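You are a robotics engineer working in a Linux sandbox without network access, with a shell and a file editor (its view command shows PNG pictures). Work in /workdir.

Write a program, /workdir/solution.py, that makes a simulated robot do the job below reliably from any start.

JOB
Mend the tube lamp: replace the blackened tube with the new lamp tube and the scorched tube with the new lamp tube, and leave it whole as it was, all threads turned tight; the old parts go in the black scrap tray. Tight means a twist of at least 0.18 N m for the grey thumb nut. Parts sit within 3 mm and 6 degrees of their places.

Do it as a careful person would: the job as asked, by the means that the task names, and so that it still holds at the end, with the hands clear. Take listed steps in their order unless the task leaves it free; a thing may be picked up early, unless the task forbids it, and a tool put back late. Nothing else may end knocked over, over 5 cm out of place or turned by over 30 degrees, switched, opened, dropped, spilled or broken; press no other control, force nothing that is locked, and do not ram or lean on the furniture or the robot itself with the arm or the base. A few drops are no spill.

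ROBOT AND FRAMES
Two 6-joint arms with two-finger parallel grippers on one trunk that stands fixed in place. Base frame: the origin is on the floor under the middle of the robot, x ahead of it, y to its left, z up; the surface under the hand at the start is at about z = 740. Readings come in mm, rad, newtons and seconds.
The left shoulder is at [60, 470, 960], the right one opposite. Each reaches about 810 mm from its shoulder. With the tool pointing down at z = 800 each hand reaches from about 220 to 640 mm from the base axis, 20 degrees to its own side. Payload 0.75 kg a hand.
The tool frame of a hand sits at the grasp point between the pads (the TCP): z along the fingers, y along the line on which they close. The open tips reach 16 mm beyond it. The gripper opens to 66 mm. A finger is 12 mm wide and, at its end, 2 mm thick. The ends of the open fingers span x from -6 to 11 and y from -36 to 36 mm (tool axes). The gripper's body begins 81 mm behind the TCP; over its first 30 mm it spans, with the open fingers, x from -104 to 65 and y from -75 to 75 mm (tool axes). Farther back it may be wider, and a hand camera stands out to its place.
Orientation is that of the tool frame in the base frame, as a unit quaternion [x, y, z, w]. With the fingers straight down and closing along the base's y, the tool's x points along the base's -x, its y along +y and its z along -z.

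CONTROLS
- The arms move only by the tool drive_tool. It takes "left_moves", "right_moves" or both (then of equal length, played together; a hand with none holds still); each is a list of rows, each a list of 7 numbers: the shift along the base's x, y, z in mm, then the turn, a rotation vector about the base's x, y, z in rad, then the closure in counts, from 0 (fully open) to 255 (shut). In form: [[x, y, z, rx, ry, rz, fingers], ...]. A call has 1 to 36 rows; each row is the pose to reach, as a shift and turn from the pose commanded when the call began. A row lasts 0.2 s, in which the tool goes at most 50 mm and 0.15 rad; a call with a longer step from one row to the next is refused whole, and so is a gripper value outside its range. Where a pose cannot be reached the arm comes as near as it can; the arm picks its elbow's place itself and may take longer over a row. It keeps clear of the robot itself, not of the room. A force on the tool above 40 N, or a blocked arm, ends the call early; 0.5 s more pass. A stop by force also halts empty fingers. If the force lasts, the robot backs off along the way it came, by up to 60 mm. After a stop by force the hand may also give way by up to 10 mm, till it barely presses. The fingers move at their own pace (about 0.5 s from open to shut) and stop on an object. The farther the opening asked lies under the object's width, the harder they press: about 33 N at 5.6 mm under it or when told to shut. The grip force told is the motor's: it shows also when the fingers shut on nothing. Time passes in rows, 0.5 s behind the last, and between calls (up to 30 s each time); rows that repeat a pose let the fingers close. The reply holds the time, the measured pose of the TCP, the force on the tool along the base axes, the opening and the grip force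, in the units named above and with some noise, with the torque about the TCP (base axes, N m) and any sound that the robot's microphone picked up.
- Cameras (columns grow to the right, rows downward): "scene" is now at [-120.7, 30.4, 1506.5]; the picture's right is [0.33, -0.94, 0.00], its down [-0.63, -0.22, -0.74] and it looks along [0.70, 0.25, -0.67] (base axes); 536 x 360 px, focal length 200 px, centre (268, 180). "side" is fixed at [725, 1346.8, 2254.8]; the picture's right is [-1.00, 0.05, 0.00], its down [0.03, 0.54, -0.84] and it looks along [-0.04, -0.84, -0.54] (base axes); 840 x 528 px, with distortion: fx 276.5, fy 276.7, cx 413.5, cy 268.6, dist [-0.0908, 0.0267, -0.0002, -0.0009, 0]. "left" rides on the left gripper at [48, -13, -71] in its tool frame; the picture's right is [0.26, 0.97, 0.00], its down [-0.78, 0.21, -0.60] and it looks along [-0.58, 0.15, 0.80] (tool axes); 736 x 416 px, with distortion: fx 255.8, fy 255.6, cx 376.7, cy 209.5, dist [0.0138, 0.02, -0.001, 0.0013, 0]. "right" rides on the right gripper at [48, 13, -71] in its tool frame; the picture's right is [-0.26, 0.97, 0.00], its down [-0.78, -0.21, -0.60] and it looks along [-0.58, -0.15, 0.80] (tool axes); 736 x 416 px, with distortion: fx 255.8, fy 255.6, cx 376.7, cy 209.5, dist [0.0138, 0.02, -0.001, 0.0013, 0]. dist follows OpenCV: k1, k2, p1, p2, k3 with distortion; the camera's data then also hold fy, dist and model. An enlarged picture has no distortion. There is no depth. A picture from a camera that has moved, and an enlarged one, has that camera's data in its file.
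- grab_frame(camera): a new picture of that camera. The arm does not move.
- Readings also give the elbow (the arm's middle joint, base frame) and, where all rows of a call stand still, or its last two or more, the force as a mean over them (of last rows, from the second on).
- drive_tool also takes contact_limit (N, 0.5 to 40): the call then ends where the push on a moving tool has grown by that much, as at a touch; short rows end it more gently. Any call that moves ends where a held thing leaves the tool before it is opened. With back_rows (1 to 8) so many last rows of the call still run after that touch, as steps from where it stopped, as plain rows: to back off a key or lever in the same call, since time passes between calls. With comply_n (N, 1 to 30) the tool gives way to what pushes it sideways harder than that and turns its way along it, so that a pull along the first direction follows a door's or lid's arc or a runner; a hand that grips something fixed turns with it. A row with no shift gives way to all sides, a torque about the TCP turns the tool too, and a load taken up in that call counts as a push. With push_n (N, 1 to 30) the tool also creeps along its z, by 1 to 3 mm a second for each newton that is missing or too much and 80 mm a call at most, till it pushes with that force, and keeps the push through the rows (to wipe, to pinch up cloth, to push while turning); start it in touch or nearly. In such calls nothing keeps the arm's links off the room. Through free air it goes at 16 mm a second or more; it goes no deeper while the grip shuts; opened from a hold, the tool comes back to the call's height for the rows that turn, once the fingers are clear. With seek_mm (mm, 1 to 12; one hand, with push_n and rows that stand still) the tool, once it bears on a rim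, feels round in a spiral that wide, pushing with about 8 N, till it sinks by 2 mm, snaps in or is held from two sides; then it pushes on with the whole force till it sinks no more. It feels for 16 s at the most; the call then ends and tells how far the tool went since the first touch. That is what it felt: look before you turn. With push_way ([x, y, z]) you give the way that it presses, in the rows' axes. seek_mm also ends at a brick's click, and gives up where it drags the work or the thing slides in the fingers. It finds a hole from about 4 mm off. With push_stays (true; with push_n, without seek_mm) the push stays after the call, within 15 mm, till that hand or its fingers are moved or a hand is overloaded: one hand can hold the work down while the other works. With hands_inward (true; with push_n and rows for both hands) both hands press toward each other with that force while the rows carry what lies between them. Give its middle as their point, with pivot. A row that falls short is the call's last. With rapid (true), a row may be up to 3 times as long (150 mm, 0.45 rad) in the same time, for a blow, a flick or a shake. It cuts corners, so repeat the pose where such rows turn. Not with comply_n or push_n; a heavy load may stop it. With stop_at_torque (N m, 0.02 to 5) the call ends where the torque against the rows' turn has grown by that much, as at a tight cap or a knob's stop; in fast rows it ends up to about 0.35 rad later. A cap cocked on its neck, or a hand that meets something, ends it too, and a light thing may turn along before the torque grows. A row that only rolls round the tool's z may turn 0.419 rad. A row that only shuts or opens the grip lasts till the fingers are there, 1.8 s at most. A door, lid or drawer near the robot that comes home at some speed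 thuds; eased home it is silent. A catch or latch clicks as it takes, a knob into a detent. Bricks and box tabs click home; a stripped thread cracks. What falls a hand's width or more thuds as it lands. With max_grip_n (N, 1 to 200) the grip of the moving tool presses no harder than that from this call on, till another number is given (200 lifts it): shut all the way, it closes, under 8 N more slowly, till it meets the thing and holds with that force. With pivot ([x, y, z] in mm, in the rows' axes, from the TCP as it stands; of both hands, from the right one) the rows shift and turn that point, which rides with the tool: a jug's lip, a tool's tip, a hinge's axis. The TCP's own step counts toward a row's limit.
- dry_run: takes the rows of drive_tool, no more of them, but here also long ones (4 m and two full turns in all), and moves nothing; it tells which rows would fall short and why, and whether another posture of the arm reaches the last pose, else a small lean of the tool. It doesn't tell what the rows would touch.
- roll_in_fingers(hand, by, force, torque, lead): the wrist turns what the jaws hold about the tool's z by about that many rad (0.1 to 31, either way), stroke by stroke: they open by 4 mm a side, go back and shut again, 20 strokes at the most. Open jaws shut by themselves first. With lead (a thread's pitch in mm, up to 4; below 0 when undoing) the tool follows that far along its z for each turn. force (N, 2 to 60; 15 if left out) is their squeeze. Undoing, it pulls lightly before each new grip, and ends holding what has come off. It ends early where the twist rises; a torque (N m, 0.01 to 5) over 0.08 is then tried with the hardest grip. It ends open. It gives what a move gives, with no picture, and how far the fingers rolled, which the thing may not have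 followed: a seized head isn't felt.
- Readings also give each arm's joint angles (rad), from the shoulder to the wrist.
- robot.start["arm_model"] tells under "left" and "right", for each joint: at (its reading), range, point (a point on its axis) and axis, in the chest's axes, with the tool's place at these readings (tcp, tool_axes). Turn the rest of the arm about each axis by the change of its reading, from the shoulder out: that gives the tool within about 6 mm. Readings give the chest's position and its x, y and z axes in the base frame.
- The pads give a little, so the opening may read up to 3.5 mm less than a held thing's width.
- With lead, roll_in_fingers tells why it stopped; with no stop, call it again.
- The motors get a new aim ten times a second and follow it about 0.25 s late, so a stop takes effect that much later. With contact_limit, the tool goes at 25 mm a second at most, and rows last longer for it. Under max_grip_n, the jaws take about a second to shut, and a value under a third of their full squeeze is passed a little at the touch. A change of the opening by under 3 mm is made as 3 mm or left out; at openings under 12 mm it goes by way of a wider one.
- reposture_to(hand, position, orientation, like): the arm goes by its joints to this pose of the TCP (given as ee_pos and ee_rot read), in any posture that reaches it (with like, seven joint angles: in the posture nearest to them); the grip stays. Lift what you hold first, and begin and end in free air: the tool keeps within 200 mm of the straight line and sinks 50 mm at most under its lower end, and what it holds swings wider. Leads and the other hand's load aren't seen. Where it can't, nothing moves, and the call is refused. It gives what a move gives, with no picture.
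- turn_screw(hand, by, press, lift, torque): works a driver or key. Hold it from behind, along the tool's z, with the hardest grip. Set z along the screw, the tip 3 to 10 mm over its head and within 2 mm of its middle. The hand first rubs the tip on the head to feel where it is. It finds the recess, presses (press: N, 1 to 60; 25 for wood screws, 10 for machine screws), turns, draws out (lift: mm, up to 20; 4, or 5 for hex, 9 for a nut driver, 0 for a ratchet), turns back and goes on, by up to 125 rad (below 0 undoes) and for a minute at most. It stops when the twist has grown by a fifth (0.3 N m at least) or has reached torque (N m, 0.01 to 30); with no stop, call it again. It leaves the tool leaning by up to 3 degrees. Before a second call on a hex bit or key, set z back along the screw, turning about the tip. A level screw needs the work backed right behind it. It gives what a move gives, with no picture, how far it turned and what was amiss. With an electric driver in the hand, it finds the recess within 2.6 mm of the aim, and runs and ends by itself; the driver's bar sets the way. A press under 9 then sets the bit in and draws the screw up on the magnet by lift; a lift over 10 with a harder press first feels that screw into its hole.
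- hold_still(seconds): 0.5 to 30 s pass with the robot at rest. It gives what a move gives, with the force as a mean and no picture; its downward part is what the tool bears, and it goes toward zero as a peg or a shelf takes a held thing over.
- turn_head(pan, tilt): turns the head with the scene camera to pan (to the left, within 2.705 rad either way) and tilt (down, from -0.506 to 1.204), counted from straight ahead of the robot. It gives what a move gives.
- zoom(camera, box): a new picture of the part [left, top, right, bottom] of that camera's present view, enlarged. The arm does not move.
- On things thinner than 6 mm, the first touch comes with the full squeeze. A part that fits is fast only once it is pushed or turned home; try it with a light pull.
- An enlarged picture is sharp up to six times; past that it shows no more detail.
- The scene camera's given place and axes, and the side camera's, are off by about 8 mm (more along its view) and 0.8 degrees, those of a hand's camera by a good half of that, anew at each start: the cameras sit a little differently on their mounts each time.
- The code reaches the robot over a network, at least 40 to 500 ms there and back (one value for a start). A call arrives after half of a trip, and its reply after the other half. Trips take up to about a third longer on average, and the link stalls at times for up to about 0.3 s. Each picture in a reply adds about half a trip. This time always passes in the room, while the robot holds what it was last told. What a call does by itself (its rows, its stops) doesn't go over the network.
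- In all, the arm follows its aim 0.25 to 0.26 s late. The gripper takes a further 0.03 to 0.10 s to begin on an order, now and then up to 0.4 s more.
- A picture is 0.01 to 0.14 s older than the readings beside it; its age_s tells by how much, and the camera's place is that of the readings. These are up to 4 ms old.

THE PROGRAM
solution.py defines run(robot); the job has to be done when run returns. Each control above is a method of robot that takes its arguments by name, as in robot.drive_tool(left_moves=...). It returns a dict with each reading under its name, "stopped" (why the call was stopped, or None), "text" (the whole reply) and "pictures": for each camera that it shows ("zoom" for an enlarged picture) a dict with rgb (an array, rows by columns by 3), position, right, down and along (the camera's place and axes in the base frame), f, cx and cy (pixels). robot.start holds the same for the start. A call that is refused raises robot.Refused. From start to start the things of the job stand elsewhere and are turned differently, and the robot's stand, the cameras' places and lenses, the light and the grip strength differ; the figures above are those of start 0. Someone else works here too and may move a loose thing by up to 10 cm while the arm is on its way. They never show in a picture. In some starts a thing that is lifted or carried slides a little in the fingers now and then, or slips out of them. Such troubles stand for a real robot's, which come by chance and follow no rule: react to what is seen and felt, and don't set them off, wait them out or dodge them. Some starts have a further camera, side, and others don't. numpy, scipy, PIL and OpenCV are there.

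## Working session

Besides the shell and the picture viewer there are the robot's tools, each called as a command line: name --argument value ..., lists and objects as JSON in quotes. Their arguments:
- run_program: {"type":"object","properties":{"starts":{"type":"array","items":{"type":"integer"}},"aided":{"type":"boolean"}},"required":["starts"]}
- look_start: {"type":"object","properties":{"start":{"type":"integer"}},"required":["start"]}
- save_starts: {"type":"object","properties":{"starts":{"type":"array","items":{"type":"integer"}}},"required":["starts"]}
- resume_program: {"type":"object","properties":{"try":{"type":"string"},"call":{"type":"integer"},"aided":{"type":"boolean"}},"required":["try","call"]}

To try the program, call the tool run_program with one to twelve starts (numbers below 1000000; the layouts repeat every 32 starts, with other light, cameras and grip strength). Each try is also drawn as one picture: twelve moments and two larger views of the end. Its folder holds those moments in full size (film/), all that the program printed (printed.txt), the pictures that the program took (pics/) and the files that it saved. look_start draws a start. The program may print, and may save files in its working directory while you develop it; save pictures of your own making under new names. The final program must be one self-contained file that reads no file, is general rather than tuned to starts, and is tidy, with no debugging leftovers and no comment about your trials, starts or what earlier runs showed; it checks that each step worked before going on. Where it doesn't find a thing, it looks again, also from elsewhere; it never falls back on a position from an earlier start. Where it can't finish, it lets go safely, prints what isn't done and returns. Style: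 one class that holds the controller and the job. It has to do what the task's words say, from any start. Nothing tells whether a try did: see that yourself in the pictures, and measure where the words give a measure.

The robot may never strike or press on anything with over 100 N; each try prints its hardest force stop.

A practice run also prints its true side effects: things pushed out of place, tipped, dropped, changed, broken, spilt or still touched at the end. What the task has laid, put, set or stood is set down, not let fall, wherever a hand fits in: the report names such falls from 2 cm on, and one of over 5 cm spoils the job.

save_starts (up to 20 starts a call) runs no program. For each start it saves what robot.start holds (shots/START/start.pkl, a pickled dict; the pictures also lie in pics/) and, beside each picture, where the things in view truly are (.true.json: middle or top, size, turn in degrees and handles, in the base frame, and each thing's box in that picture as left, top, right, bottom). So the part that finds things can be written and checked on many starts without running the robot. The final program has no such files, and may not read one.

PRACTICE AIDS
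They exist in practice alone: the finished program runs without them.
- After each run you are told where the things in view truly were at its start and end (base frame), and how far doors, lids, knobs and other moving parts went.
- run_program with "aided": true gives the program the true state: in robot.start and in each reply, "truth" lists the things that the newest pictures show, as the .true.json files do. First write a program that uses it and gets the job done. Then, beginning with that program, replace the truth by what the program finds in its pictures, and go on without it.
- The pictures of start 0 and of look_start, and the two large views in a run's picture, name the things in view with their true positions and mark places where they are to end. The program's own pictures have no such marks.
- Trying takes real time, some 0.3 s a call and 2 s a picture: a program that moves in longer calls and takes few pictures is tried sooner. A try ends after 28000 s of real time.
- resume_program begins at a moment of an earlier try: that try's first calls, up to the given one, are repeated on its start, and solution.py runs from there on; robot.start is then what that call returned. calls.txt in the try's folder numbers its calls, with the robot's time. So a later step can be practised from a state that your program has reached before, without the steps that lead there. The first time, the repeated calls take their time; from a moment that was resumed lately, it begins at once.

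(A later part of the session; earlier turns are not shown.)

```bash
cd /workdir && cat src/c_models.py src/d_ctl.py
```

```text
# ---------------------------------------------------------------- the things

SIDES = (-1, 1)
STUD_X, FLANGE, STUD_TOP = 122.0, 108.0, 119.0
NUT_RADIUS, NUT_HEIGHT = 12.6, 14.0
SLOTS = [shift(x, 60, 22) for x in (-29, 29)]
SOCKETS = [shift(x, 85, 66) for x in (-75, -25, 25, 75)]
LAMP_BOX = (-135, -87, 0), (135, 153, 118)
HOOD_BOX = (-133, -85, 88.5), (133, 85, 134)
REFLECTOR_BOX = (-113, -75, 58), (113, 75, 100)
TRAY_BOX = (-66, -105, 0), (66, 105, 29)
TUBE_BOX = (-16, -140, -10), (16, 13, 10)
NUT_BOX = (-13, -13, 0), (13, 13, 14)
P = dict(cw=64.0, cl=104.0, ch=29.0, ci=0.5, hw=132.3, hd=83.7, fx=110.0, arch=7.6, lip=89.0, hx=39.5, hy=9.1, hz=134.0, hr=4.0, rz=108.3, ry=149.1, rx=130.6,
         lx=100.2, l0=96.2, l1=141.2, wo=132.0, wi=113.6, wf=84.0, wz=87.7, bi=76.7, bz=88.5, li=108.0, lz=84.0,
         bw=16.0, bh=10.0, bl=24.0, br=3.0, gx=7.2, gr=6.0, gl=140.0, pw=6.6, ph=5.4, pl=13.0, tz=66.0, ty=85.0, t1=25.0, t2=75.0,
         fw=112.8, fd=74.6, fz=85.6, fhx=25.0, fhy=4.0, fhz=100.0, sw=105.0, sz=58.0, holer=3.2, nr=12.6, nh=3.3)


def finger_model(width):
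    edges = []
    for s in SIDES:
        inner = width / 2
        edges += [line([-1.4, s * (inner + 0.4), 12], [-21.6, s * (inner + 5.9), -44], [Z], 30, kind="outline"),
                  line([10, s * (inner + 2.8), 14.2], [16.4, s * (inner + 16), -17], [Z], 24, kind="outline"),
                  line([1.4, s * inner, 15.95], [8.2, s * inner, 15.95], [Z], 8, kind="outline")]
    return model(edges)


def finger_hulls(width):
    blade = [[-1, -0.7, 17], [10.5, -0.7, 17], [10.5, 3, 17], [17, 16, -14], [20, 22, -35], [19, 4.5, -35],
             [-29, 6, -58], [-29, 20, -58]]
    root = [[18, 5, -30], [18, 28, -30], [25, 5, -38], [25, 28, -38], [27, 6, -50], [27, 32, -50],
            [22, 7, -62], [26, 45, -64], [-29, 7, -62], [-29, 45, -62]]
    return [(np.array(hull) + width / 2 * Y) * [1, s, 1] for s in SIDES for hull in (blade, root)]


def hood_edges(p=P):
    g = Record(**p)
    across = np.linspace(-0.97, 0.97, 40)
    edges = []
    for s in SIDES:
        edges += [line([s * g.hw, -g.hd, FLANGE], [s * g.hw, g.hd, FLANGE], [Z, s * X], 30),
                  line([s * g.hw, -g.hd, g.lip], [s * g.hw, g.hd, g.lip], [s * X], 20),
                  line([s * g.fx, -g.hd, FLANGE], [s * g.fx, g.hd, FLANGE], [Z], 24, kind="seam"),
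                  line([-g.hx + 3, s * (g.hy - g.hr), g.hz - g.hr], [g.hx - 3, s * (g.hy - g.hr), g.hz - g.hr], [Z, s * Y], 14, radius=g.hr),
                  line([s * (g.hx - g.hr), -g.hy + 2, g.hz - g.hr], [s * (g.hx - g.hr), g.hy - 2, g.hz - g.hr], [Z, s * X], 4, radius=g.hr),
                  edge(np.c_[across * g.fx, 0 * across + s * g.hd, FLANGE + g.arch * (1 - across ** 2)], X, [Z, s * Y]),
                  line([-g.hw, s * g.hd, g.lip], [g.hw, s * g.hd, g.lip], [s * Y], 40)]
        edges += [line([s * g.fx, t * g.hd, FLANGE], [s * g.hw, t * g.hd, FLANGE], [Z, t * Y], 5) for t in SIDES]
    solids = [([-g.hw, -g.hd, g.lip], [g.hw, g.hd, FLANGE]), ([-g.hx, -g.hy, 110], [g.hx, g.hy, g.hz - 1]),
              ([-70, -g.hd, 100], [70, g.hd, FLANGE + 0.7 * g.arch])]
    return edges, solids


def rear_edges(p=P):
    g = Record(**p)
    edges = [line([-g.rx + 3, g.ry - 2, g.rz - 2], [g.rx - 3, g.ry - 2, g.rz - 2], [Z, Y], 40, radius=2)]
    edges += [line([-g.lx, y, g.rz], [g.lx, y, g.rz], [Z], 30) for y in (g.l0, g.l1)]
    for s in SIDES:
        edges += [line([s * (g.rx - 2), g.hd + 3, g.rz - 2], [s * (g.rx - 2), g.ry - 3, g.rz - 2], [Z, s * X], 12, radius=2),
                  line([s * g.lx, g.l0, g.rz], [s * g.lx, g.l1, g.rz], [Z], 8)]
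    return edges, [([-g.rx, g.hd - 1, 0], [g.rx, g.ry, g.rz])]


def closed_lamp(p=P):
    (hood, hood_solids), (rear, rear_solids) = hood_edges(p), rear_edges(p)
    return model(hood + rear, hood_solids + rear_solids, (0, 0, FLANGE))


def frame_edges(p=P):
    g = Record(**p)
    edges = [line([-g.wo, -g.wf, g.wz], [g.wo, -g.wf, g.wz], [Z, -Y], 40),
             line([-105, -g.bi, g.bz], [105, -g.bi, g.bz], [Z, Y], 34)]
    solids = [([-g.wo, -g.wf, 80], [g.wo, -g.bi, g.bz])]
    for s in SIDES:
        edges += [line([s * g.wo, -g.wf, g.wz], [s * g.wo, 84, g.wz], [Z, s * X], 30),
                  line([s * g.wi, -75, g.wz], [s * g.wi, 80, g.wz], [Z, -s * X], 30)]
        edges += [line([s * STUD_X, 0, g.wz + 4], [s * STUD_X, 0, STUD_TOP - 1], [face], 6, radius=3 * t, kind="outline")
                  for t in SIDES for face in [0 * Z]]
        solids.append(np.sort([[s * g.wi, -g.wf, 0], [s * g.wo, 84, g.wz]], 0))
    return edges, solids


def box_edges(low, high, radius=0.0, pitch=3.0):
    """The twelve edges of a box, rounded by a radius."""
    middle, half = (np.array(low) + high) / 2, (np.array(high) - low) / 2 - radius
    edges = []
    for along, a, b in ((X, Y, Z), (Y, Z, X), (Z, X, Y)):
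        count = max(3, int(2 * round(half @ along) / pitch))
        for s in SIDES:
            for t in SIDES:
                edges.append(line(middle + half * (s * a + t * b - along), middle + half * (s * a + t * b + along),
                                  [s * a, t * b], count, radius=radius))
    return edges


def tube_edges(p=P):
    """The tube, with the origin where its plug leaves its base and the plug along y."""
    g = Record(**p)
    base, plug = ([-g.bw, -g.bl, -g.bh], [g.bw, 0, g.bh]), ([-g.pw, 0, -g.ph], [g.pw, g.pl, g.ph])
    edges = box_edges(*base, radius=g.br, pitch=2.7) + box_edges(*plug, pitch=2.7)
    for s in SIDES:
        edges += [line([s * g.gx, -g.bl - 2, 0], [s * g.gx, 5 - g.gl, 0], [0 * Z], 24, radius=t * g.gr, kind="outline") for t in SIDES]
        edges.append(line([s * g.gx - 3, 3 - g.gl, 0], [s * g.gx + 3, 3 - g.gl, 0], [-Y], 3, radius=3, kind="outline"))
    glass = [([s * g.gx - 4.6, 2 - g.gl, -4.6], [s * g.gx + 4.6, -g.bl, 4.6]) for s in SIDES]
    return edges, [base, plug, *glass]


def tube_model(p=P):
    return model(*tube_edges(p), (0, -12, 0))


def moved(edges, solids, offset):
    return [{**e, "points": e["points"] + offset} for e in edges], [np.array(s) + offset for s in solids]


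def reflector_edges(p=P):
    g = Record(**p)
    handle = [-g.fhx, -g.fhy, g.fz], [g.fhx, g.fhy, g.fhz]
    edges = box_edges(*handle)
    for s in SIDES:
        edges += [line([s * g.fw, -g.fd, g.fz], [s * g.fw, g.fd, g.fz], [Z], 30),
                  line([-g.fw, s * g.fd, g.fz], [g.fw, s * g.fd, g.fz], [Z], 44)]
    return edges, [handle]


def reflector_model():
    return model(*reflector_edges(), (0, 0, 86))


def open_lamp(sockets=(), reflector=False):
    """The lamp without its hood, with its reflector or with tubes in the given sockets."""
    parts = [frame_edges(), rear_edges(), *[moved(*tube_edges(), SOCKETS[k][:3, 3]) for k in sockets]]
    parts += [reflector_edges()] if reflector else []
    return model(sum((edges for edges, _ in parts), []), sum((solids for _, solids in parts), []), (0, 20, 88))


def hood_model(p=P):
    edges, solids = hood_edges(p)
    return model(edges + [ring([s * STUD_X, 0, FLANGE], p["holer"], 10) for s in SIDES], solids, (0, 0, FLANGE))


def nut_model(p=P):
    return model([ring(NUT_HEIGHT * Z, p["nr"], 32), ring(NUT_HEIGHT * Z, p["nh"], 10)], centre=(0, 0, NUT_HEIGHT))


def scrap_model(p=P):
    edges = []
    for out, half, length in ((X, p["cw"], p["cl"]), (Y, p["cl"], p["cw"])):
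        for way in (-out, out):
            along = (length - 10) * np.cross(Z, way)
            for middle, face in ((half * way + p["ch"] * Z, 0.15 * Z - way), ((half - p["ci"]) * way, way)):
                edges.append(line(middle - along, middle + along, [face], round(length / 20) * 8, kind="rim"))
    return model(edges, centre=(0, 0, 29))


def stock_model():
    """The blue tray with the new tubes in it."""
    edges, solids = [], []
    for across, along, half, length in ((X, Y, 65, 90), (Y, X, 100, 55)):
        for out in (-across, across):
            for inset, z, faces in ((0, 11.5, [Z, out]), (3, 11.5, [Z, -out]), (2, 0, [out])):
                middle = (half - inset) * out + z * Z
                edges.append(line(middle - length * along, middle + length * along, faces, length // 3 + 3))
    for slot in SLOTS:
        tube, tube_solids = moved(*tube_edges(), slot[:3, 3])
        edges, solids = edges + tube, solids + tube_solids
    return model(edges, solids, (0, 0, 20))

# ---------------------------------------------------------------- the controller and the job

OPEN = 66.0
CARRY_LEVEL = 935.0
STANDING = (6, 6, 2.5, 0.5, 0.5, 2)
HANDOVER = shift(370, 0, 1080) @ turn(Y, 10) @ turn(X, -90)
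BASE_GRIP = pinch([0, -12, -7], 90, 25)
GLASS_GRIP = turn(Y, 180) @ pinch([0, -65, -6], 90, 20)
NUT_GRIP = pinch([0, 0, 3], 0)
LEANS = (0, 10, -10, 20, -20, 30)
NUDGES = [(0, 0, 0), (0, 0, 0), (1.5, 0, 0), (-1.5, 0, 0), (0, 1.5, 0), (0, -1.5, 0), (3, 0, 0), (-3, 0, 0)]
HOLDER_SPOTS, HOLDER_LEANS = ((124, 45, 88), (124, -45, 88)), (30, 40, 20, 50)


def make_thing(name, shape, box, pose, **handling):
    """level: the height at which its frame rests. handling: grips, width, squeeze and slip (in the fingers)."""
    return Record(name=name, shape=shape, box=box, pose=pose, level=pose[2, 3], **handling)


def resting(thing):
    return shift(*thing.pose[:2, 3], thing.level) @ turn(Z, yaw_of(thing.pose))


class Mender:
    def __init__(self, robot):
        self.robot = robot
        self.reading = robot.start
        self.left, self.right = self.make_arm("left", -1), self.make_arm("right", 1)
        self.arms = [self.left, self.right]
        self.lamp = self.hood = self.reflector = self.stock = self.scrap = None
        self.loose = []
        self.views = []

    def make_arm(self, name, sign):
        arm = Record(name=name, sign=sign, shoulder=np.array([60.0, -470.0 * sign, 960.0]), opening=OPEN,
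                     thing=None, held=None, synced=False, driven=np.zeros(6, bool),
                     offsets=np.zeros(6), way=np.zeros(6), give=np.zeros(6), bias=np.zeros((2, 6)))
        picture = self.robot.start["pictures"].get(name) or self.robot.grab_frame(camera=name)["pictures"][name]
        camera = shift(*picture["position"])
        camera[:3, :3] = Rotation.from_matrix(np.c_[picture["right"], picture["down"], picture["along"]]).as_matrix()
        arm.camera = inverse(self.read_pose(arm)) @ camera
        arm.command = self.joints(arm)
        return arm

    # ---- readings

    def call(self, control, **arguments):
        self.reading = getattr(self.robot, control)(**arguments)
        return self.reading

    def read_pose(self, arm):
        pose = shift(*self.reading[arm.name + "_ee_pos"])
        pose[:3, :3] = Rotation.from_quat(self.reading[arm.name + "_ee_rot"]).as_matrix()
        return pose

    def joints(self, arm):
        """The joints' readings, made finer with the TCP's."""
        q = np.array(self.reading[arm.name + "_joint angles"])[JOINTS]
        slope = jacobian(arm, q)[:3]
        rest = self.reading[arm.name + "_ee_pos"] - forward(arm, q)[:3, 3]
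        return q + slope.T @ np.linalg.solve(slope @ slope.T + 4e4 * np.eye(3), rest)

    def width(self, arm):
        return self.reading[arm.name + "_gripper_width"]

    def tool(self, arm):
        """The tool's true pose, as far as the joints' offsets are known."""
        return forward(arm, self.joints(arm) + arm.offsets)

    def margin(self, arm, poses):
        """How far the arm stays from its limits (rad, or 100 mm of its reach) at a pose or at each of a stack."""
        q = solve(arm, poses) - arm.offsets
        wrist = np.linalg.norm(poses[..., :3, 3] - WRIST * poses[..., :3, 2] - arm.shoulder, axis=-1)
        return np.minimum(np.minimum(q - JOINT_LOW, JOINT_HIGH - q).min(-1), (REACH - wrist) / 100)

    def lifted_margin(self, arm, poses, lift=50):
        return np.minimum(self.margin(arm, poses), self.margin(arm, shift(z=lift) @ poses))

    # ---- motion

    def lag(self, arm, q, way):
        """How far each joint comes to rest from its command after moving the given way."""
        load = gravity(q)
        sag = [0.0005, 0.001, 0.007, 0, 0.0005, 0] + load * [0, 0.048, 0, 0, 0.015, 0]
        friction = [0.0025, 0.002, 0.004, 0.0025, 0.004, 0.0035] + abs(load) * [0, 0.03, 0.011, 0, 0, 0]
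        return sag - way * friction + np.where(way > 0, arm.bias[1], arm.bias[0])

    def commands(self, arm, path, force=(0, 0, 0)):
        """Joint commands that lead the joints along a path in spite of sag and friction, and end with a push."""
        anchor = self.joints(arm)
        lag = anchor - arm.command + arm.give
        give = jacobian(arm, path[-1])[:3].T @ force / 1000 / STIFFNESS
        arm.driven = np.zeros(6, bool)
        result = []
        for q, share in zip(path, ease(len(path))):
            moved = abs(q - anchor) > 0.0012
            arm.way = np.where(moved, np.sign(q - anchor), arm.way)
            arm.driven |= moved
            lag = np.where(moved, self.lag(arm, q, arm.way), lag)
            anchor = np.where(moved, q, anchor)
            result.append(q - lag + arm.give + share * (give - arm.give))
        arm.give = give
        return result

    def send(self, arm, commands, openings=None, **options):
        openings = [arm.opening] * len(commands) if openings is None else openings
        rows = []
        last = arm.command
        for q, opening in zip(commands, openings):
            step = difference(forward(arm, q), forward(arm, last))
            parts = int(max(norm(step[:3]) / 45, norm(step[3:]) / (0.42 if options.get("rapid") else 0.14))) + 1
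            rows += [(last + (q - last) * (k + 1) / parts, opening) for k in range(parts)]
            last = q
        for first in range(0, len(rows), 36):
            origin, moves, spin = forward(arm, arm.command), [], np.zeros(3)
            for q, opening in rows[first:first + 36]:
                step = difference(forward(arm, q), origin)
                if norm(step[3:]) > 1 and step[3:] @ spin < 0:
                    step[3:] -= 2 * np.pi * unit(step[3:])
                spin = step[3:]
                moves.append([*map(float, step), float(np.clip(255 * (1 - opening / OPEN), 0, 255))])
            reply = self.call("drive_tool", **{arm.name + "_moves": moves}, **options)
            arm.command, arm.opening = q, opening
            if reply["stopped"]:
                print("STOP", reply["stopped"])  #D
                arm.command = self.joints(arm) - self.lag(arm, self.joints(arm), arm.way)
                arm.give, arm.synced = np.zeros(6), False
            self.check_hold(arm)
            if reply["stopped"]:
                return False
        return True

    def check_hold(self, arm):
        """Raise InterruptedError if what the hand carried has left it."""
        thing = arm.thing
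        if thing and self.width(arm) < thing.width - 5:
            thing.pose, arm.thing = self.tool(arm) @ arm.held, None
            raise InterruptedError(f"the {thing.name} slipped out of the fingers")

    def route(self, arm, start, goal, speed, spin):
        """Joint angles along a straight line, with the wrist turning the way that its limits allow."""
        q0, q1 = start + arm.offsets, solve(arm, goal)
        origin = forward(arm, q0)[:3, 3]
        count = int(np.ceil(5 * max(norm(goal[:3, 3] - origin) / speed, abs(q1 - q0)[[0, 3, 5]].max() / spin,
                                    norm(difference(goal, forward(arm, q0))[3:]) / spin))) + 2
        path = []
        for share in ease(count):
            pose = forward(arm, q0 + share * (q1 - q0))
            pose[:3, 3] = origin + share * (goal[:3, 3] - origin)
            path.append(solve(arm, pose) - arm.offsets)
        return path

    def move(self, arm, *goals, speed=140, spin=0.45, free=True, force=(0, 0, 0), **options):
        path = [self.joints(arm)]
        for goal in goals:
            path += self.route(arm, path[-1], goal, speed, spin)
        done = self.send(arm, self.commands(arm, path[1:], force), **options)
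        self.note(arm, path[-1], free)  #D
        if done and free:
            error = np.clip(self.joints(arm) - path[-1], -0.012, 0.012)
            for k, way in enumerate(SIDES):
                arm.bias[k] += 0.15 * error * (arm.driven & (arm.way == way))
        return done

    def settle(self, arm, goal, within=0.8, tries=4):
        for _ in range(tries):
            error = difference(goal, self.tool(arm))
            if norm(error[:3]) < within and norm(error[3:]) < 0.012:
                break
            self.move(arm, goal, speed=30)

    def jump(self, arm, goal):
        """Go by the joints through free air; this also makes the command known."""
        q = solve(arm, goal) - arm.offsets
        command = self.commands(arm, [q])[0]
        pose = forward(arm, command)
        self.call("reposture_to", hand=arm.name, position=pose[:3, 3].tolist(),
                  orientation=Rotation.from_matrix(pose[:3, :3]).as_quat().tolist(),
                  like=np.insert(command, 2, 0).tolist())
        arm.command, arm.synced = command, True
        self.note(arm, q, "jump")  #D
        self.check_hold(arm)

    def travel(self, arm, goal):
        """Go to a goal by way of a level that clears everything on the table."""
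        here = self.tool(arm)
        raised = [within_reach(arm, shift(z=max(CARRY_LEVEL - pose[2, 3], 0)) @ pose) for pose in (here, goal)]
        if not arm.synced:
            self.move(arm, raised[0])
            self.jump(arm, self.tool(arm))
        elif norm(goal[:2, 3] - here[:2, 3]) < 25 and norm(difference(goal, here)[3:]) < 0.3:
            raised = []
        if not self.move(arm, *[pose for pose in raised if pose[2, 3] < CARRY_LEVEL + 1], within_reach(arm, goal)):
            raise InterruptedError(f"the {arm.name} arm met something on its way")

    def play(self, arm, *parts, **options):
        """One call made of joint paths, of poses to go to slowly and of openings for the fingers."""
        path, openings, opening = [self.joints(arm)], [], arm.opening
        for part in parts:
            if np.isscalar(part):
                part, opening = path[-1:] * 2, part
            elif isinstance(part, np.ndarray):
                part = self.route(arm, path[-1], part, 40, 0.45)
            path += part
            openings += [opening] * len(part)
        return self.send(arm, self.commands(arm, path[1:]), openings, **options)

    def grip(self, arm, opening, force=None):
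        options = {} if force is None else {"max_grip_n": force}
        self.send(arm, [arm.command] * 2, [opening] * 2, **options)
        return self.width(arm)

    def park(self, arm):
        self.travel(arm, hand([290, -560 * arm.sign, 1060], 0))

    # ---- seeing

    def look(self, arm, masked=True):
        picture = self.robot.grab_frame(camera=arm.name)["pictures"][arm.name]
        tool = self.tool(arm)
        view = make_view(picture, tool @ arm.camera)
        view.arm, view.q, view.tool, view.width = arm, self.joints(arm), tool, self.width(arm)
        view.picture = picture  #D
        if masked:
            self.mask_fingers(view)
        return view

    def mask_fingers(self, view):
        for hull in finger_hulls(view.width):
            block(view, apply(view.tool, hull))

    def calibrate_camera(self, arm, views):
        """Find how the camera sits on the hand from the edges of the open fingers."""
        shape = finger_model(views[0].width)
        for view in views:
            view.pose = arm.camera
        starts = [locate(view, shape, np.eye(4), (4, 4, 4, 0.6, 0.6, 0.6), 25).pose for view in views[:3]]
        fit = max((track(views, shape, start, (4, 4, 4, 0.5, 0.5, 0.5), (6, 4, 3)) for start in starts),
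                  key=lambda f: f.score)
        arm.camera = inverse(fit.pose) @ arm.camera
        print(arm.name, "camera", arm.camera[:3, 3], fit.share)  #D
        for view in views:
            view.pose = view.tool @ arm.camera
            self.mask_fingers(view)

    def calibrate_joints(self, fixes):
        """Fit the joints' offsets and the lamp's place to sightings of the lamp."""
        def residuals(x):
            lamp, offsets = on_table(*x[12:]), {"left": x[:6], "right": x[6:12]}
            rows = [x[:12] / 0.06]
            for arm, q, relative in fixes:
                error = difference(lamp @ shift(z=FLANGE), forward(arm, q + offsets[arm.name]) @ relative @ shift(z=FLANGE))
                rows.append(np.r_[error[:3] / 1.5, error[3:] / 0.005])
            return np.concatenate(rows)
        start = np.r_[self.left.offsets, self.right.offsets, self.lamp.pose[:2, 3], yaw_of(self.lamp.pose)]
        x = least_squares(residuals, least_squares(residuals, start, loss="soft_l1").x, loss="cauchy", f_scale=2).x
        self.left.offsets, self.right.offsets, self.lamp.pose = x[:6], x[6:12], on_table(*x[12:])

    def viewpoints(self, arm, target, count, distances, floor):
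        """Well spread tool poses from which the camera sees a point from above, clear of the fingers."""
        random = np.random.default_rng(0)
        sight = unit(np.array([-0.3, -0.13 * arm.sign, 0.93]))
        across = unit(np.cross(target - arm.shoulder, Z))
        poses = []
        for lean in (20, 35, 50, 65):
            for _ in range(600):
                pose = (turn(across, random.uniform(-10, lean)) @ turn(np.cross(across, Z), random.uniform(-15, 15))
                        @ hand([0, 0, 0], random.uniform(-160, 160)))
                line_of_sight = pose[:3, :3] @ sight
                pose[:3, 3] = target - random.uniform(*distances) * line_of_sight - apply(pose, arm.camera[:3, 3])
                if line_of_sight[2] < -0.55 and pose[2, 3] > floor and pose[0, 3] > 200 and self.margin(arm, pose) > 0.08:
                    poses.append(pose)
            if len(poses) > 80:
                break
        if not poses:
            return []
        angles = np.array([solve(arm, pose) for pose in poses]) * [2, 2, 1.5, 1, 1, 0.5]
        chosen = [int(np.linalg.norm(angles - angles.mean(0), axis=1).argmin())]
        while len(chosen) < min(count, len(poses)):
            chosen.append(int(np.linalg.norm(angles[:, None] - angles[chosen], axis=2).min(1).argmax()))
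        return [poses[k] for k in sorted(chosen, key=lambda k: angles[k, 5])]

    def aimed(self, arm, target, distance):
        """A tool pose from which the camera sees a point between the fingers, from as high above as it can."""
        sight = unit(np.array([-0.36, -0.13 * arm.sign, 0.92]))
        outward = np.degrees(np.arctan2(*(target - arm.shoulder)[1::-1]))
        for lean in range(-20, 60, 5):
            pose = hand([0, 0, 0], outward, lean)
            pose[:3, 3] = target - apply(pose, arm.camera[:3, 3] + distance * sight)
            if self.margin(arm, pose) > 0.1:
                return pose
        return None

    def overlook(self, arm, targets):
        poses = [self.aimed(arm, np.array([*target, TABLE + 50]), 460) for target in targets]
        views = []
        for pose in poses:
            if pose is not None and pose[2, 3] > 980:
                self.jump(arm, pose)
                views.append(self.look(arm, masked=False))
        self.park(arm)
        return views
```

```bash
cd /workdir && cat src/e_find.py src/f_plan.py
```

```text
    # ---- finding things

    def best_fit(self, views, shape, low, high, yaws, cell=4.0, floor=TABLE, doubt=(10, 10, 6, 2, 2, 4), swing=False):
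        """All fits of a model that stands somewhere in a region, the best first."""
        fits = []
        for view in views:
            for guess in search(view, shape, low, high, yaws, cell, 2 if len(views) > 1 else 5, floor):
                fits.append(locate(view, shape, guess, doubt, 10, swing))
                fits[-1].view = view
        return sorted(fits, key=lambda fit: -fit.score)

    def survey(self):
        """Look over the table, find the lamp and calibrate both arms on it."""
        for arm in self.arms:
            self.jump(arm, hand([290, -560 * arm.sign, 1060], 0))
        for arm, targets in ((self.left, [(420, 720), (600, 620), (420, 500), (600, 380), (430, 300), (440, 150), (430, 0)]),
                             (self.right, [(420, -450), (600, -300), (420, -200), (620, -60), (430, -40), (440, 120)])):
            views = self.overlook(arm, targets)
            self.calibrate_camera(arm, views)
            self.views += views
        shape, doubt = closed_lamp(), (20, 20, 20, 4, 4, 4)
        fits = self.best_fit(self.views[3:7] + self.views[-4:], shape, (280, -200), (620, 480), np.arange(-170, -9, 4.0),
                             doubt=doubt, swing=True)
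        if fits[0].share < 0.65:
            raise RuntimeError("the lamp is not to be seen")
        self.lamp = make_thing("lamp", shape, LAMP_BOX, on_table(*fits[0].pose[:2, 3], yaw_of(fits[0].pose)))
        fixes = [(fit.view.arm, fit.view.q, inverse(fit.view.tool) @ fit.pose) for fit in fits
                 if fit.share > 0.65 and fit.score > 0.5 * fits[0].score and norm(fit.pose[:3, 3] - fits[0].pose[:3, 3]) < 120]
        for arm in self.arms:
            self.calibrate_joints(fixes)
            for pose in self.viewpoints(arm, apply(self.lamp.pose, [0, 20, FLANGE]), 7, (170, 300), 930):
                self.jump(arm, pose)
                view = self.look(arm)
                self.views.append(view)
                fit = locate(view, shape, self.lamp.pose, doubt, 45, True)
                if fit.share > 0.65 and fit.support > 60:
                    fixes.append((arm, view.q, inverse(view.tool) @ fit.pose))
                    self.calibrate_joints(fixes)
            self.park(arm)
        print(np.degrees(self.left.offsets), np.degrees(self.right.offsets), self.lamp.pose[:2, 3], yaw_of(self.lamp.pose), len(fixes))  #D
        for view in self.views:
            view.tool = forward(view.arm, view.q + view.arm.offsets)
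            view.pose = view.tool @ view.arm.camera

    def map_table(self):
        """Find the trays, the table's edges and whatever else stands on it."""
        own = [[view for view in self.views if view.arm is arm] for arm in self.arms]
        trays = []
        for name, shape, views, low, high in (("tube tray", stock_model(), own[0][:5], (280, 200), (640, 780)),
                                              ("scrap tray", scrap_model(), own[1][:5], (280, -580), (660, -20))):
            fit = self.best_fit(views, shape, low, high, np.arange(-180, 0, 5.0))[0]
            if fit.share < 0.7:
                raise RuntimeError(f"the {name} is not to be seen")
            trays.append(make_thing(name, shape, TRAY_BOX, on_table(*fit.pose[:2, 3], yaw_of(fit.pose))))
        self.stock, self.scrap = trays
        likeness = np.concatenate([wood_likeness(views, self.lamp.pose) for views in own])
        votes, looks = (likeness > 0.55).sum(0), np.isfinite(likeness).sum(0)
        wood = (votes > 0) & (votes >= 0.5 * looks) | (looks == 0) & footprint(self.lamp.pose, LAMP_BOX, 70)
        wood |= footprint(self.lamp.pose, LAMP_BOX, 12)
        rows = np.flatnonzero(wood[:, 30:80].mean(1) > 0.7)
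        top = np.zeros_like(wood)
        top[rows[0]:rows[-1] + 1, np.flatnonzero(wood[rows].mean(0) > 0.5)[0]:] = True
        clutter = top & ~wood & (MAP_POINTS[..., 0] > 500)
        for tray in trays:
            clutter &= ~footprint(tray.pose, TRAY_BOX, 25)
        self.from_edge = depths(top)
        self.from_clutter = depths(cv2.morphologyEx(clutter.astype(np.uint8), cv2.MORPH_OPEN, np.ones((9, 9))) == 0)
        self.views = []

    def look_past(self, arm):
        """A view in which what the hand carries is blanked out."""
        view = self.look(arm)
        if arm.thing:
            block(view, apply(view.tool @ arm.held, corners(*np.array(arm.thing.box) + [[-2], [2]])))
        return view

    def fix(self, arm, thing, reach=25, doubt=STANDING):
        """Correct a thing's place from where the hand is now; tell whether it is seen there."""
        view = self.look_past(arm)
        fit = locate(view, thing.shape, resting(thing), doubt, reach)
        self.debug("fix " + thing.name, view, thing.shape, fit, thing.pose)  #D
        seen = fit.share > 0.58 and fit.support > 8
        if seen:
            thing.pose = fit.pose
        return seen

    def find(self, arm, thing):
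        """Search for a thing round its last known place, from above and then from other sides."""
        size = norm(np.subtract(*thing.box)[:2])
        middle, yaw = apply(resting(thing), thing.shape.centre), yaw_of(thing.pose)
        others = [other.pose[:2, 3] for other in self.loose if other is not thing]
        for offset, swing in (((0, 0), 45), ((-80, 0), 180), ((0, 100), 180), ((0, -100), 180), ((80, 0), 180)):
            pose = self.aimed(arm, middle + [*offset, 0], 260 + 0.4 * size)
            if pose is None or pose[2, 3] < CARRY_LEVEL - 30:
                continue
            self.travel(arm, pose)
            view = self.look_past(arm)
            fits = self.best_fit([view], thing.shape, thing.pose[:2, 3] - 150, thing.pose[:2, 3] + 150,
                                 yaw + np.arange(-swing, swing + 1, 5.0), 1 + size / 120, thing.level)
            fits = [fit for fit in fits if all(norm(fit.pose[:2, 3] - other) > 15 for other in others)]
            if fits: self.debug("find " + thing.name, view, thing.shape, fits[0], thing.pose)  #D
            if fits and fits[0].share > 0.72 and fits[0].support > 8:
                thing.pose = fits[0].pose
                return
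        raise RuntimeError(f"the {thing.name} is not to be seen")

    def fix_held(self, arm):
        """Measure how the thing lies in the fingers."""
        view, thing = self.look(arm), arm.thing
        fits = [locate(view, thing.shape, view.tool @ about(9 * Z, turn(Y, tilt)) @ arm.held, thing.slip, 25)
                for tilt in (0, -6, 6)]
        fit = max(fits, key=lambda fit: fit.score)
        self.debug("held " + thing.name, view, thing.shape, fit, view.tool @ arm.held)  #D
        if fit.share > 0.5:
            arm.held = inverse(view.tool) @ fit.pose

    # ---- taking and leaving things

    def hover(self, arm, thing, relative, opening=None):
        """Bring the hand to a pose that is tied to a thing, and see the thing from there."""
        for _ in range(3):
            self.travel(arm, thing.pose @ relative)
            if opening is not None and opening != arm.opening:
                self.grip(arm, opening)
            expected = thing.pose
            if not self.fix(arm, thing):
                self.find(arm, thing)
            elif norm(difference(thing.pose @ relative, expected @ relative)[:3]) < 15:
                return
        raise InterruptedError(f"the {thing.name} is not where it seemed to be")

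    def close_in(self, arm, thing, grip, opening, back=70):
        """Put the open fingers round a grip on a thing, looking on the way down."""
        self.hover(arm, thing, grip @ shift(z=-back), opening)
        self.move(arm, shift(z=22) @ thing.pose @ grip, speed=70)
        if not self.fix(arm, thing, 15):
            raise InterruptedError(f"the {thing.name} has gone from its place")
        self.move(arm, shift(z=6) @ thing.pose @ grip, thing.pose @ grip, speed=40)
        self.settle(arm, thing.pose @ grip, 1.0, 2)
        self.show(arm, "closed in", thing.pose @ grip)  #D
        if norm(difference(thing.pose @ grip, self.tool(arm))[:3]) > 4:
            raise InterruptedError(f"the fingers don't get round the {thing.name}")

    def grasp(self, arm, thing):
        if abs(self.grip(arm, 0, thing.squeeze) - thing.width) > 3.5:
            raise InterruptedError(f"the fingers missed the {thing.name}")
        arm.thing, arm.held = thing, inverse(self.tool(arm)) @ thing.pose
        self.show(arm, "grasped " + thing.name, thing.pose)  #D

    def pick(self, arm, thing, grip):
        """Lift a thing that lies free."""
        self.close_in(arm, thing, grip, min(thing.width + 20, 44))
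        self.grasp(arm, thing)
        self.move(arm, shift(z=45) @ self.tool(arm), speed=50)
        self.fix_held(arm)

    def let_go(self, arm, room=16):
        """Stop pushing and open the fingers."""
        if arm.thing:
            arm.thing.pose, arm.thing = self.tool(arm) @ arm.held, None
        self.play(arm, shift(z=0.3) @ self.tool(arm), min(self.width(arm) + room, OPEN))

    def put_down(self, arm, place, room=16):
        """Carry the thing to a place, lower it until it rests there and leave it."""
        thing = arm.thing
        self.travel(arm, shift(z=35) @ place @ inverse(arm.held))
        self.fix_held(arm)
        goal = place @ inverse(arm.held)
        self.move(arm, shift(z=8) @ goal, speed=50)
        for depth in (4, 9, 14):
            self.move(arm, shift(z=-depth) @ goal, speed=15, free=False)
            self.show(arm, f"down {depth}", goal)  #D
            if self.tool(arm)[2, 3] > goal[2, 3] - depth + 1.5:
                break
        self.let_go(arm, room)
        thing.level = thing.pose[2, 3]
        self.move(arm, shift(z=45) @ self.tool(arm), speed=60)

    # ---- planning

    def room(self, *things):
        """The distance of each of the map's cells from the trays, the loose things and the given ones."""
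        covered = [footprint(thing.pose, thing.box) for thing in (self.stock, self.scrap, *self.loose, *things)]
        return depths(~np.any(covered, 0))

    def holder_margins(self, lamps, spot):
        """The right arm's margin for pressing on a spot of the lamp, for each lean."""
        place = facing(self.right, lamps @ shift(*spot))
        return np.array([self.margin(self.right, place @ pinch([0, 0, 0], 0, lean)) for lean in HOLDER_LEANS])

    def nut_margins(self, lamps, side):
        return np.array([self.lifted_margin(arm, facing(arm, lamps @ shift(side * STUD_X, 0, FLANGE)) @ NUT_GRIP, 30)
                         for arm in self.arms])

    def working_margin(self, lamps):
        """How well the arms reach all that they have to do on the lamp, for a stack of its poses."""
        margins = [self.lifted_margin(self.left, lamps @ socket @ shift(y=y) @ BASE_GRIP, 40)
                   for socket in SOCKETS[::3] for y in (4, -18)]
        margins += [self.nut_margins(lamps, side).max(0) for side in SIDES]
        return np.min([*margins, self.holder_margins(lamps, HOLDER_SPOTS[0]).max(0)], 0)

    def choose_grip(self, thing, *poses):
        """The arm and the grip that suit a thing best in all of these poses."""
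        def worth(option):
            arm, grip = option
            return min(*self.lifted_margin(arm, np.array(poses) @ grip), 0.2) - 0.3 * (1 + grip[2, 2]) - 0.01 * arm.sign
        arm, grip = max(((arm, grip) for arm in self.arms for grip in thing.grips), key=worth)
        if self.margin(arm, np.array(poses) @ grip).min() < 0:
            raise RuntimeError(f"the {thing.name} is out of reach")
        return arm, grip

    def plate_margins(self, poses):
        """The margins for holding the hood, or the reflector on it, by arm and grip."""
        return np.array([self.lifted_margin(arm, poses @ grip, 70) for arm in self.arms for grip in self.hood.grips])

    def way_is_clear(self, start, end):
        """Whether the hood can be carried from one pose to the other without coming near the clutter."""
        arm, grip = self.choose_grip(self.hood, start, end)
        path = self.route(arm, solve(arm, start @ grip) - arm.offsets, end @ grip, 200, 1)
        poses = np.array([forward(arm, q + arm.offsets) for q in path]) @ inverse(grip)
        return least(self.from_clutter, poses, HOOD_BOX).min() > 15

    def plan_bench(self, stay):
        """Where the lamp is best worked on (None: where it is), and where its hood can wait meanwhile.

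        stay is what it is worth, in mm of dragging, to leave the lamp where it stands."""
        here, room = resting(self.lamp), self.room()
        steps = np.array([[x, y, 0] for x in range(-150, 151, 10) for y in range(-200, 201, 10)])
        lamps = np.concatenate([[here], arrange(here[:3, 3] + steps, yaw_of(here) + np.arange(-30, 31, 10))])
        cost = np.linalg.norm(lamps[:, :2, 3] - here[:2, 3], axis=1) + 3 * np.degrees(np.arccos(np.clip(lamps[:, :2, 0] @ here[:2, 0], -1, 1)))
        spare = np.min([least(self.from_clutter, lamps, LAMP_BOX) - 10, least(self.from_edge, lamps, LAMP_BOX),
                        least(room, lamps, LAMP_BOX) - 35, 100 * self.working_margin(lamps) - 2], 0)
        spare[0] = min(least(room, lamps[:1], LAMP_BOX)[0] - 35, 100 * self.working_margin(here) - 2)
        cost += 12 * np.maximum(12 - spare, 0)
        cost[0] = 0 - stay if spare[0] > 0 else 40 * -spare[0] + 150 - stay

        points = MAP_POINTS[::2, ::2][(np.minimum(room, self.from_clutter)[::2, ::2] > 90) & (self.from_edge[::2, ::2] > 50)]
        hoods = arrange(points[points[:, 0] < 720] - HOOD_BOX[0][2] * Z, np.arange(-180, 180, 10))
        clear = np.min([least(self.from_clutter, hoods, HOOD_BOX) - 10, least(room, hoods, HOOD_BOX),
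                        least(self.from_edge, hoods, HOOD_BOX) + 40], 0)
        hoods, clear = hoods[clear > 5], clear[clear > 5]
        reaches = self.plate_margins(hoods) > 0.08

        plans = []
        for k in np.argsort(cost)[:250]:
            if plans and cost[k] > min(plan.cost for plan in plans):
                break
            usable = np.flatnonzero(reaches[self.plate_margins(lamps[k]) > (0.12 if k else 0.03)].any(0))
            if not len(usable):
                continue
            gap = np.minimum(clear[usable], least(depths(~footprint(lamps[k], LAMP_BOX)), hoods[usable], HOOD_BOX) - 6 * (k > 0))
            extra = 8 * np.maximum(28 - gap, 0) + np.linalg.norm(hoods[usable, :2, 3] - lamps[k][:2, 3], axis=1) / 20
            for j in np.argsort(extra)[:40:3]:
                if gap[j] > 5 and self.way_is_clear(lamps[k], hoods[usable[j]]):
                    plans.append(Record(lamp=lamps[k] if k else None, hood=hoods[usable[j]], cost=cost[k] + extra[j], gap=gap[j], spare=spare[k]))
                    break
        if not plans:
            raise RuntimeError("there is no room for the hood")
        return min(plans, key=lambda plan: plan.cost)

    def nut_place(self, arm):
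        """A bare spot near the arm's hand where a nut is out of the way."""
        hood = Record(pose=self.hood_place, box=HOOD_BOX)
        clear = np.min([self.room(hood) - 45, self.from_edge - 35, self.from_clutter - 110,
                        depths(~footprint(self.lamp.pose, LAMP_BOX)) - 110], 0)[::2, ::2]
        places = facing(arm, arrange(MAP_POINTS[::2, ::2].reshape(-1, 3), [0]))
        worth = np.minimum(np.minimum(clear.ravel(), 150 * (self.lifted_margin(arm, places @ NUT_GRIP, 80) - 0.1)), 15)
        return places[(worth - np.linalg.norm(places[:, :3, 3] - self.tool(arm)[:3, 3], axis=1) / 100).argmax()]
```

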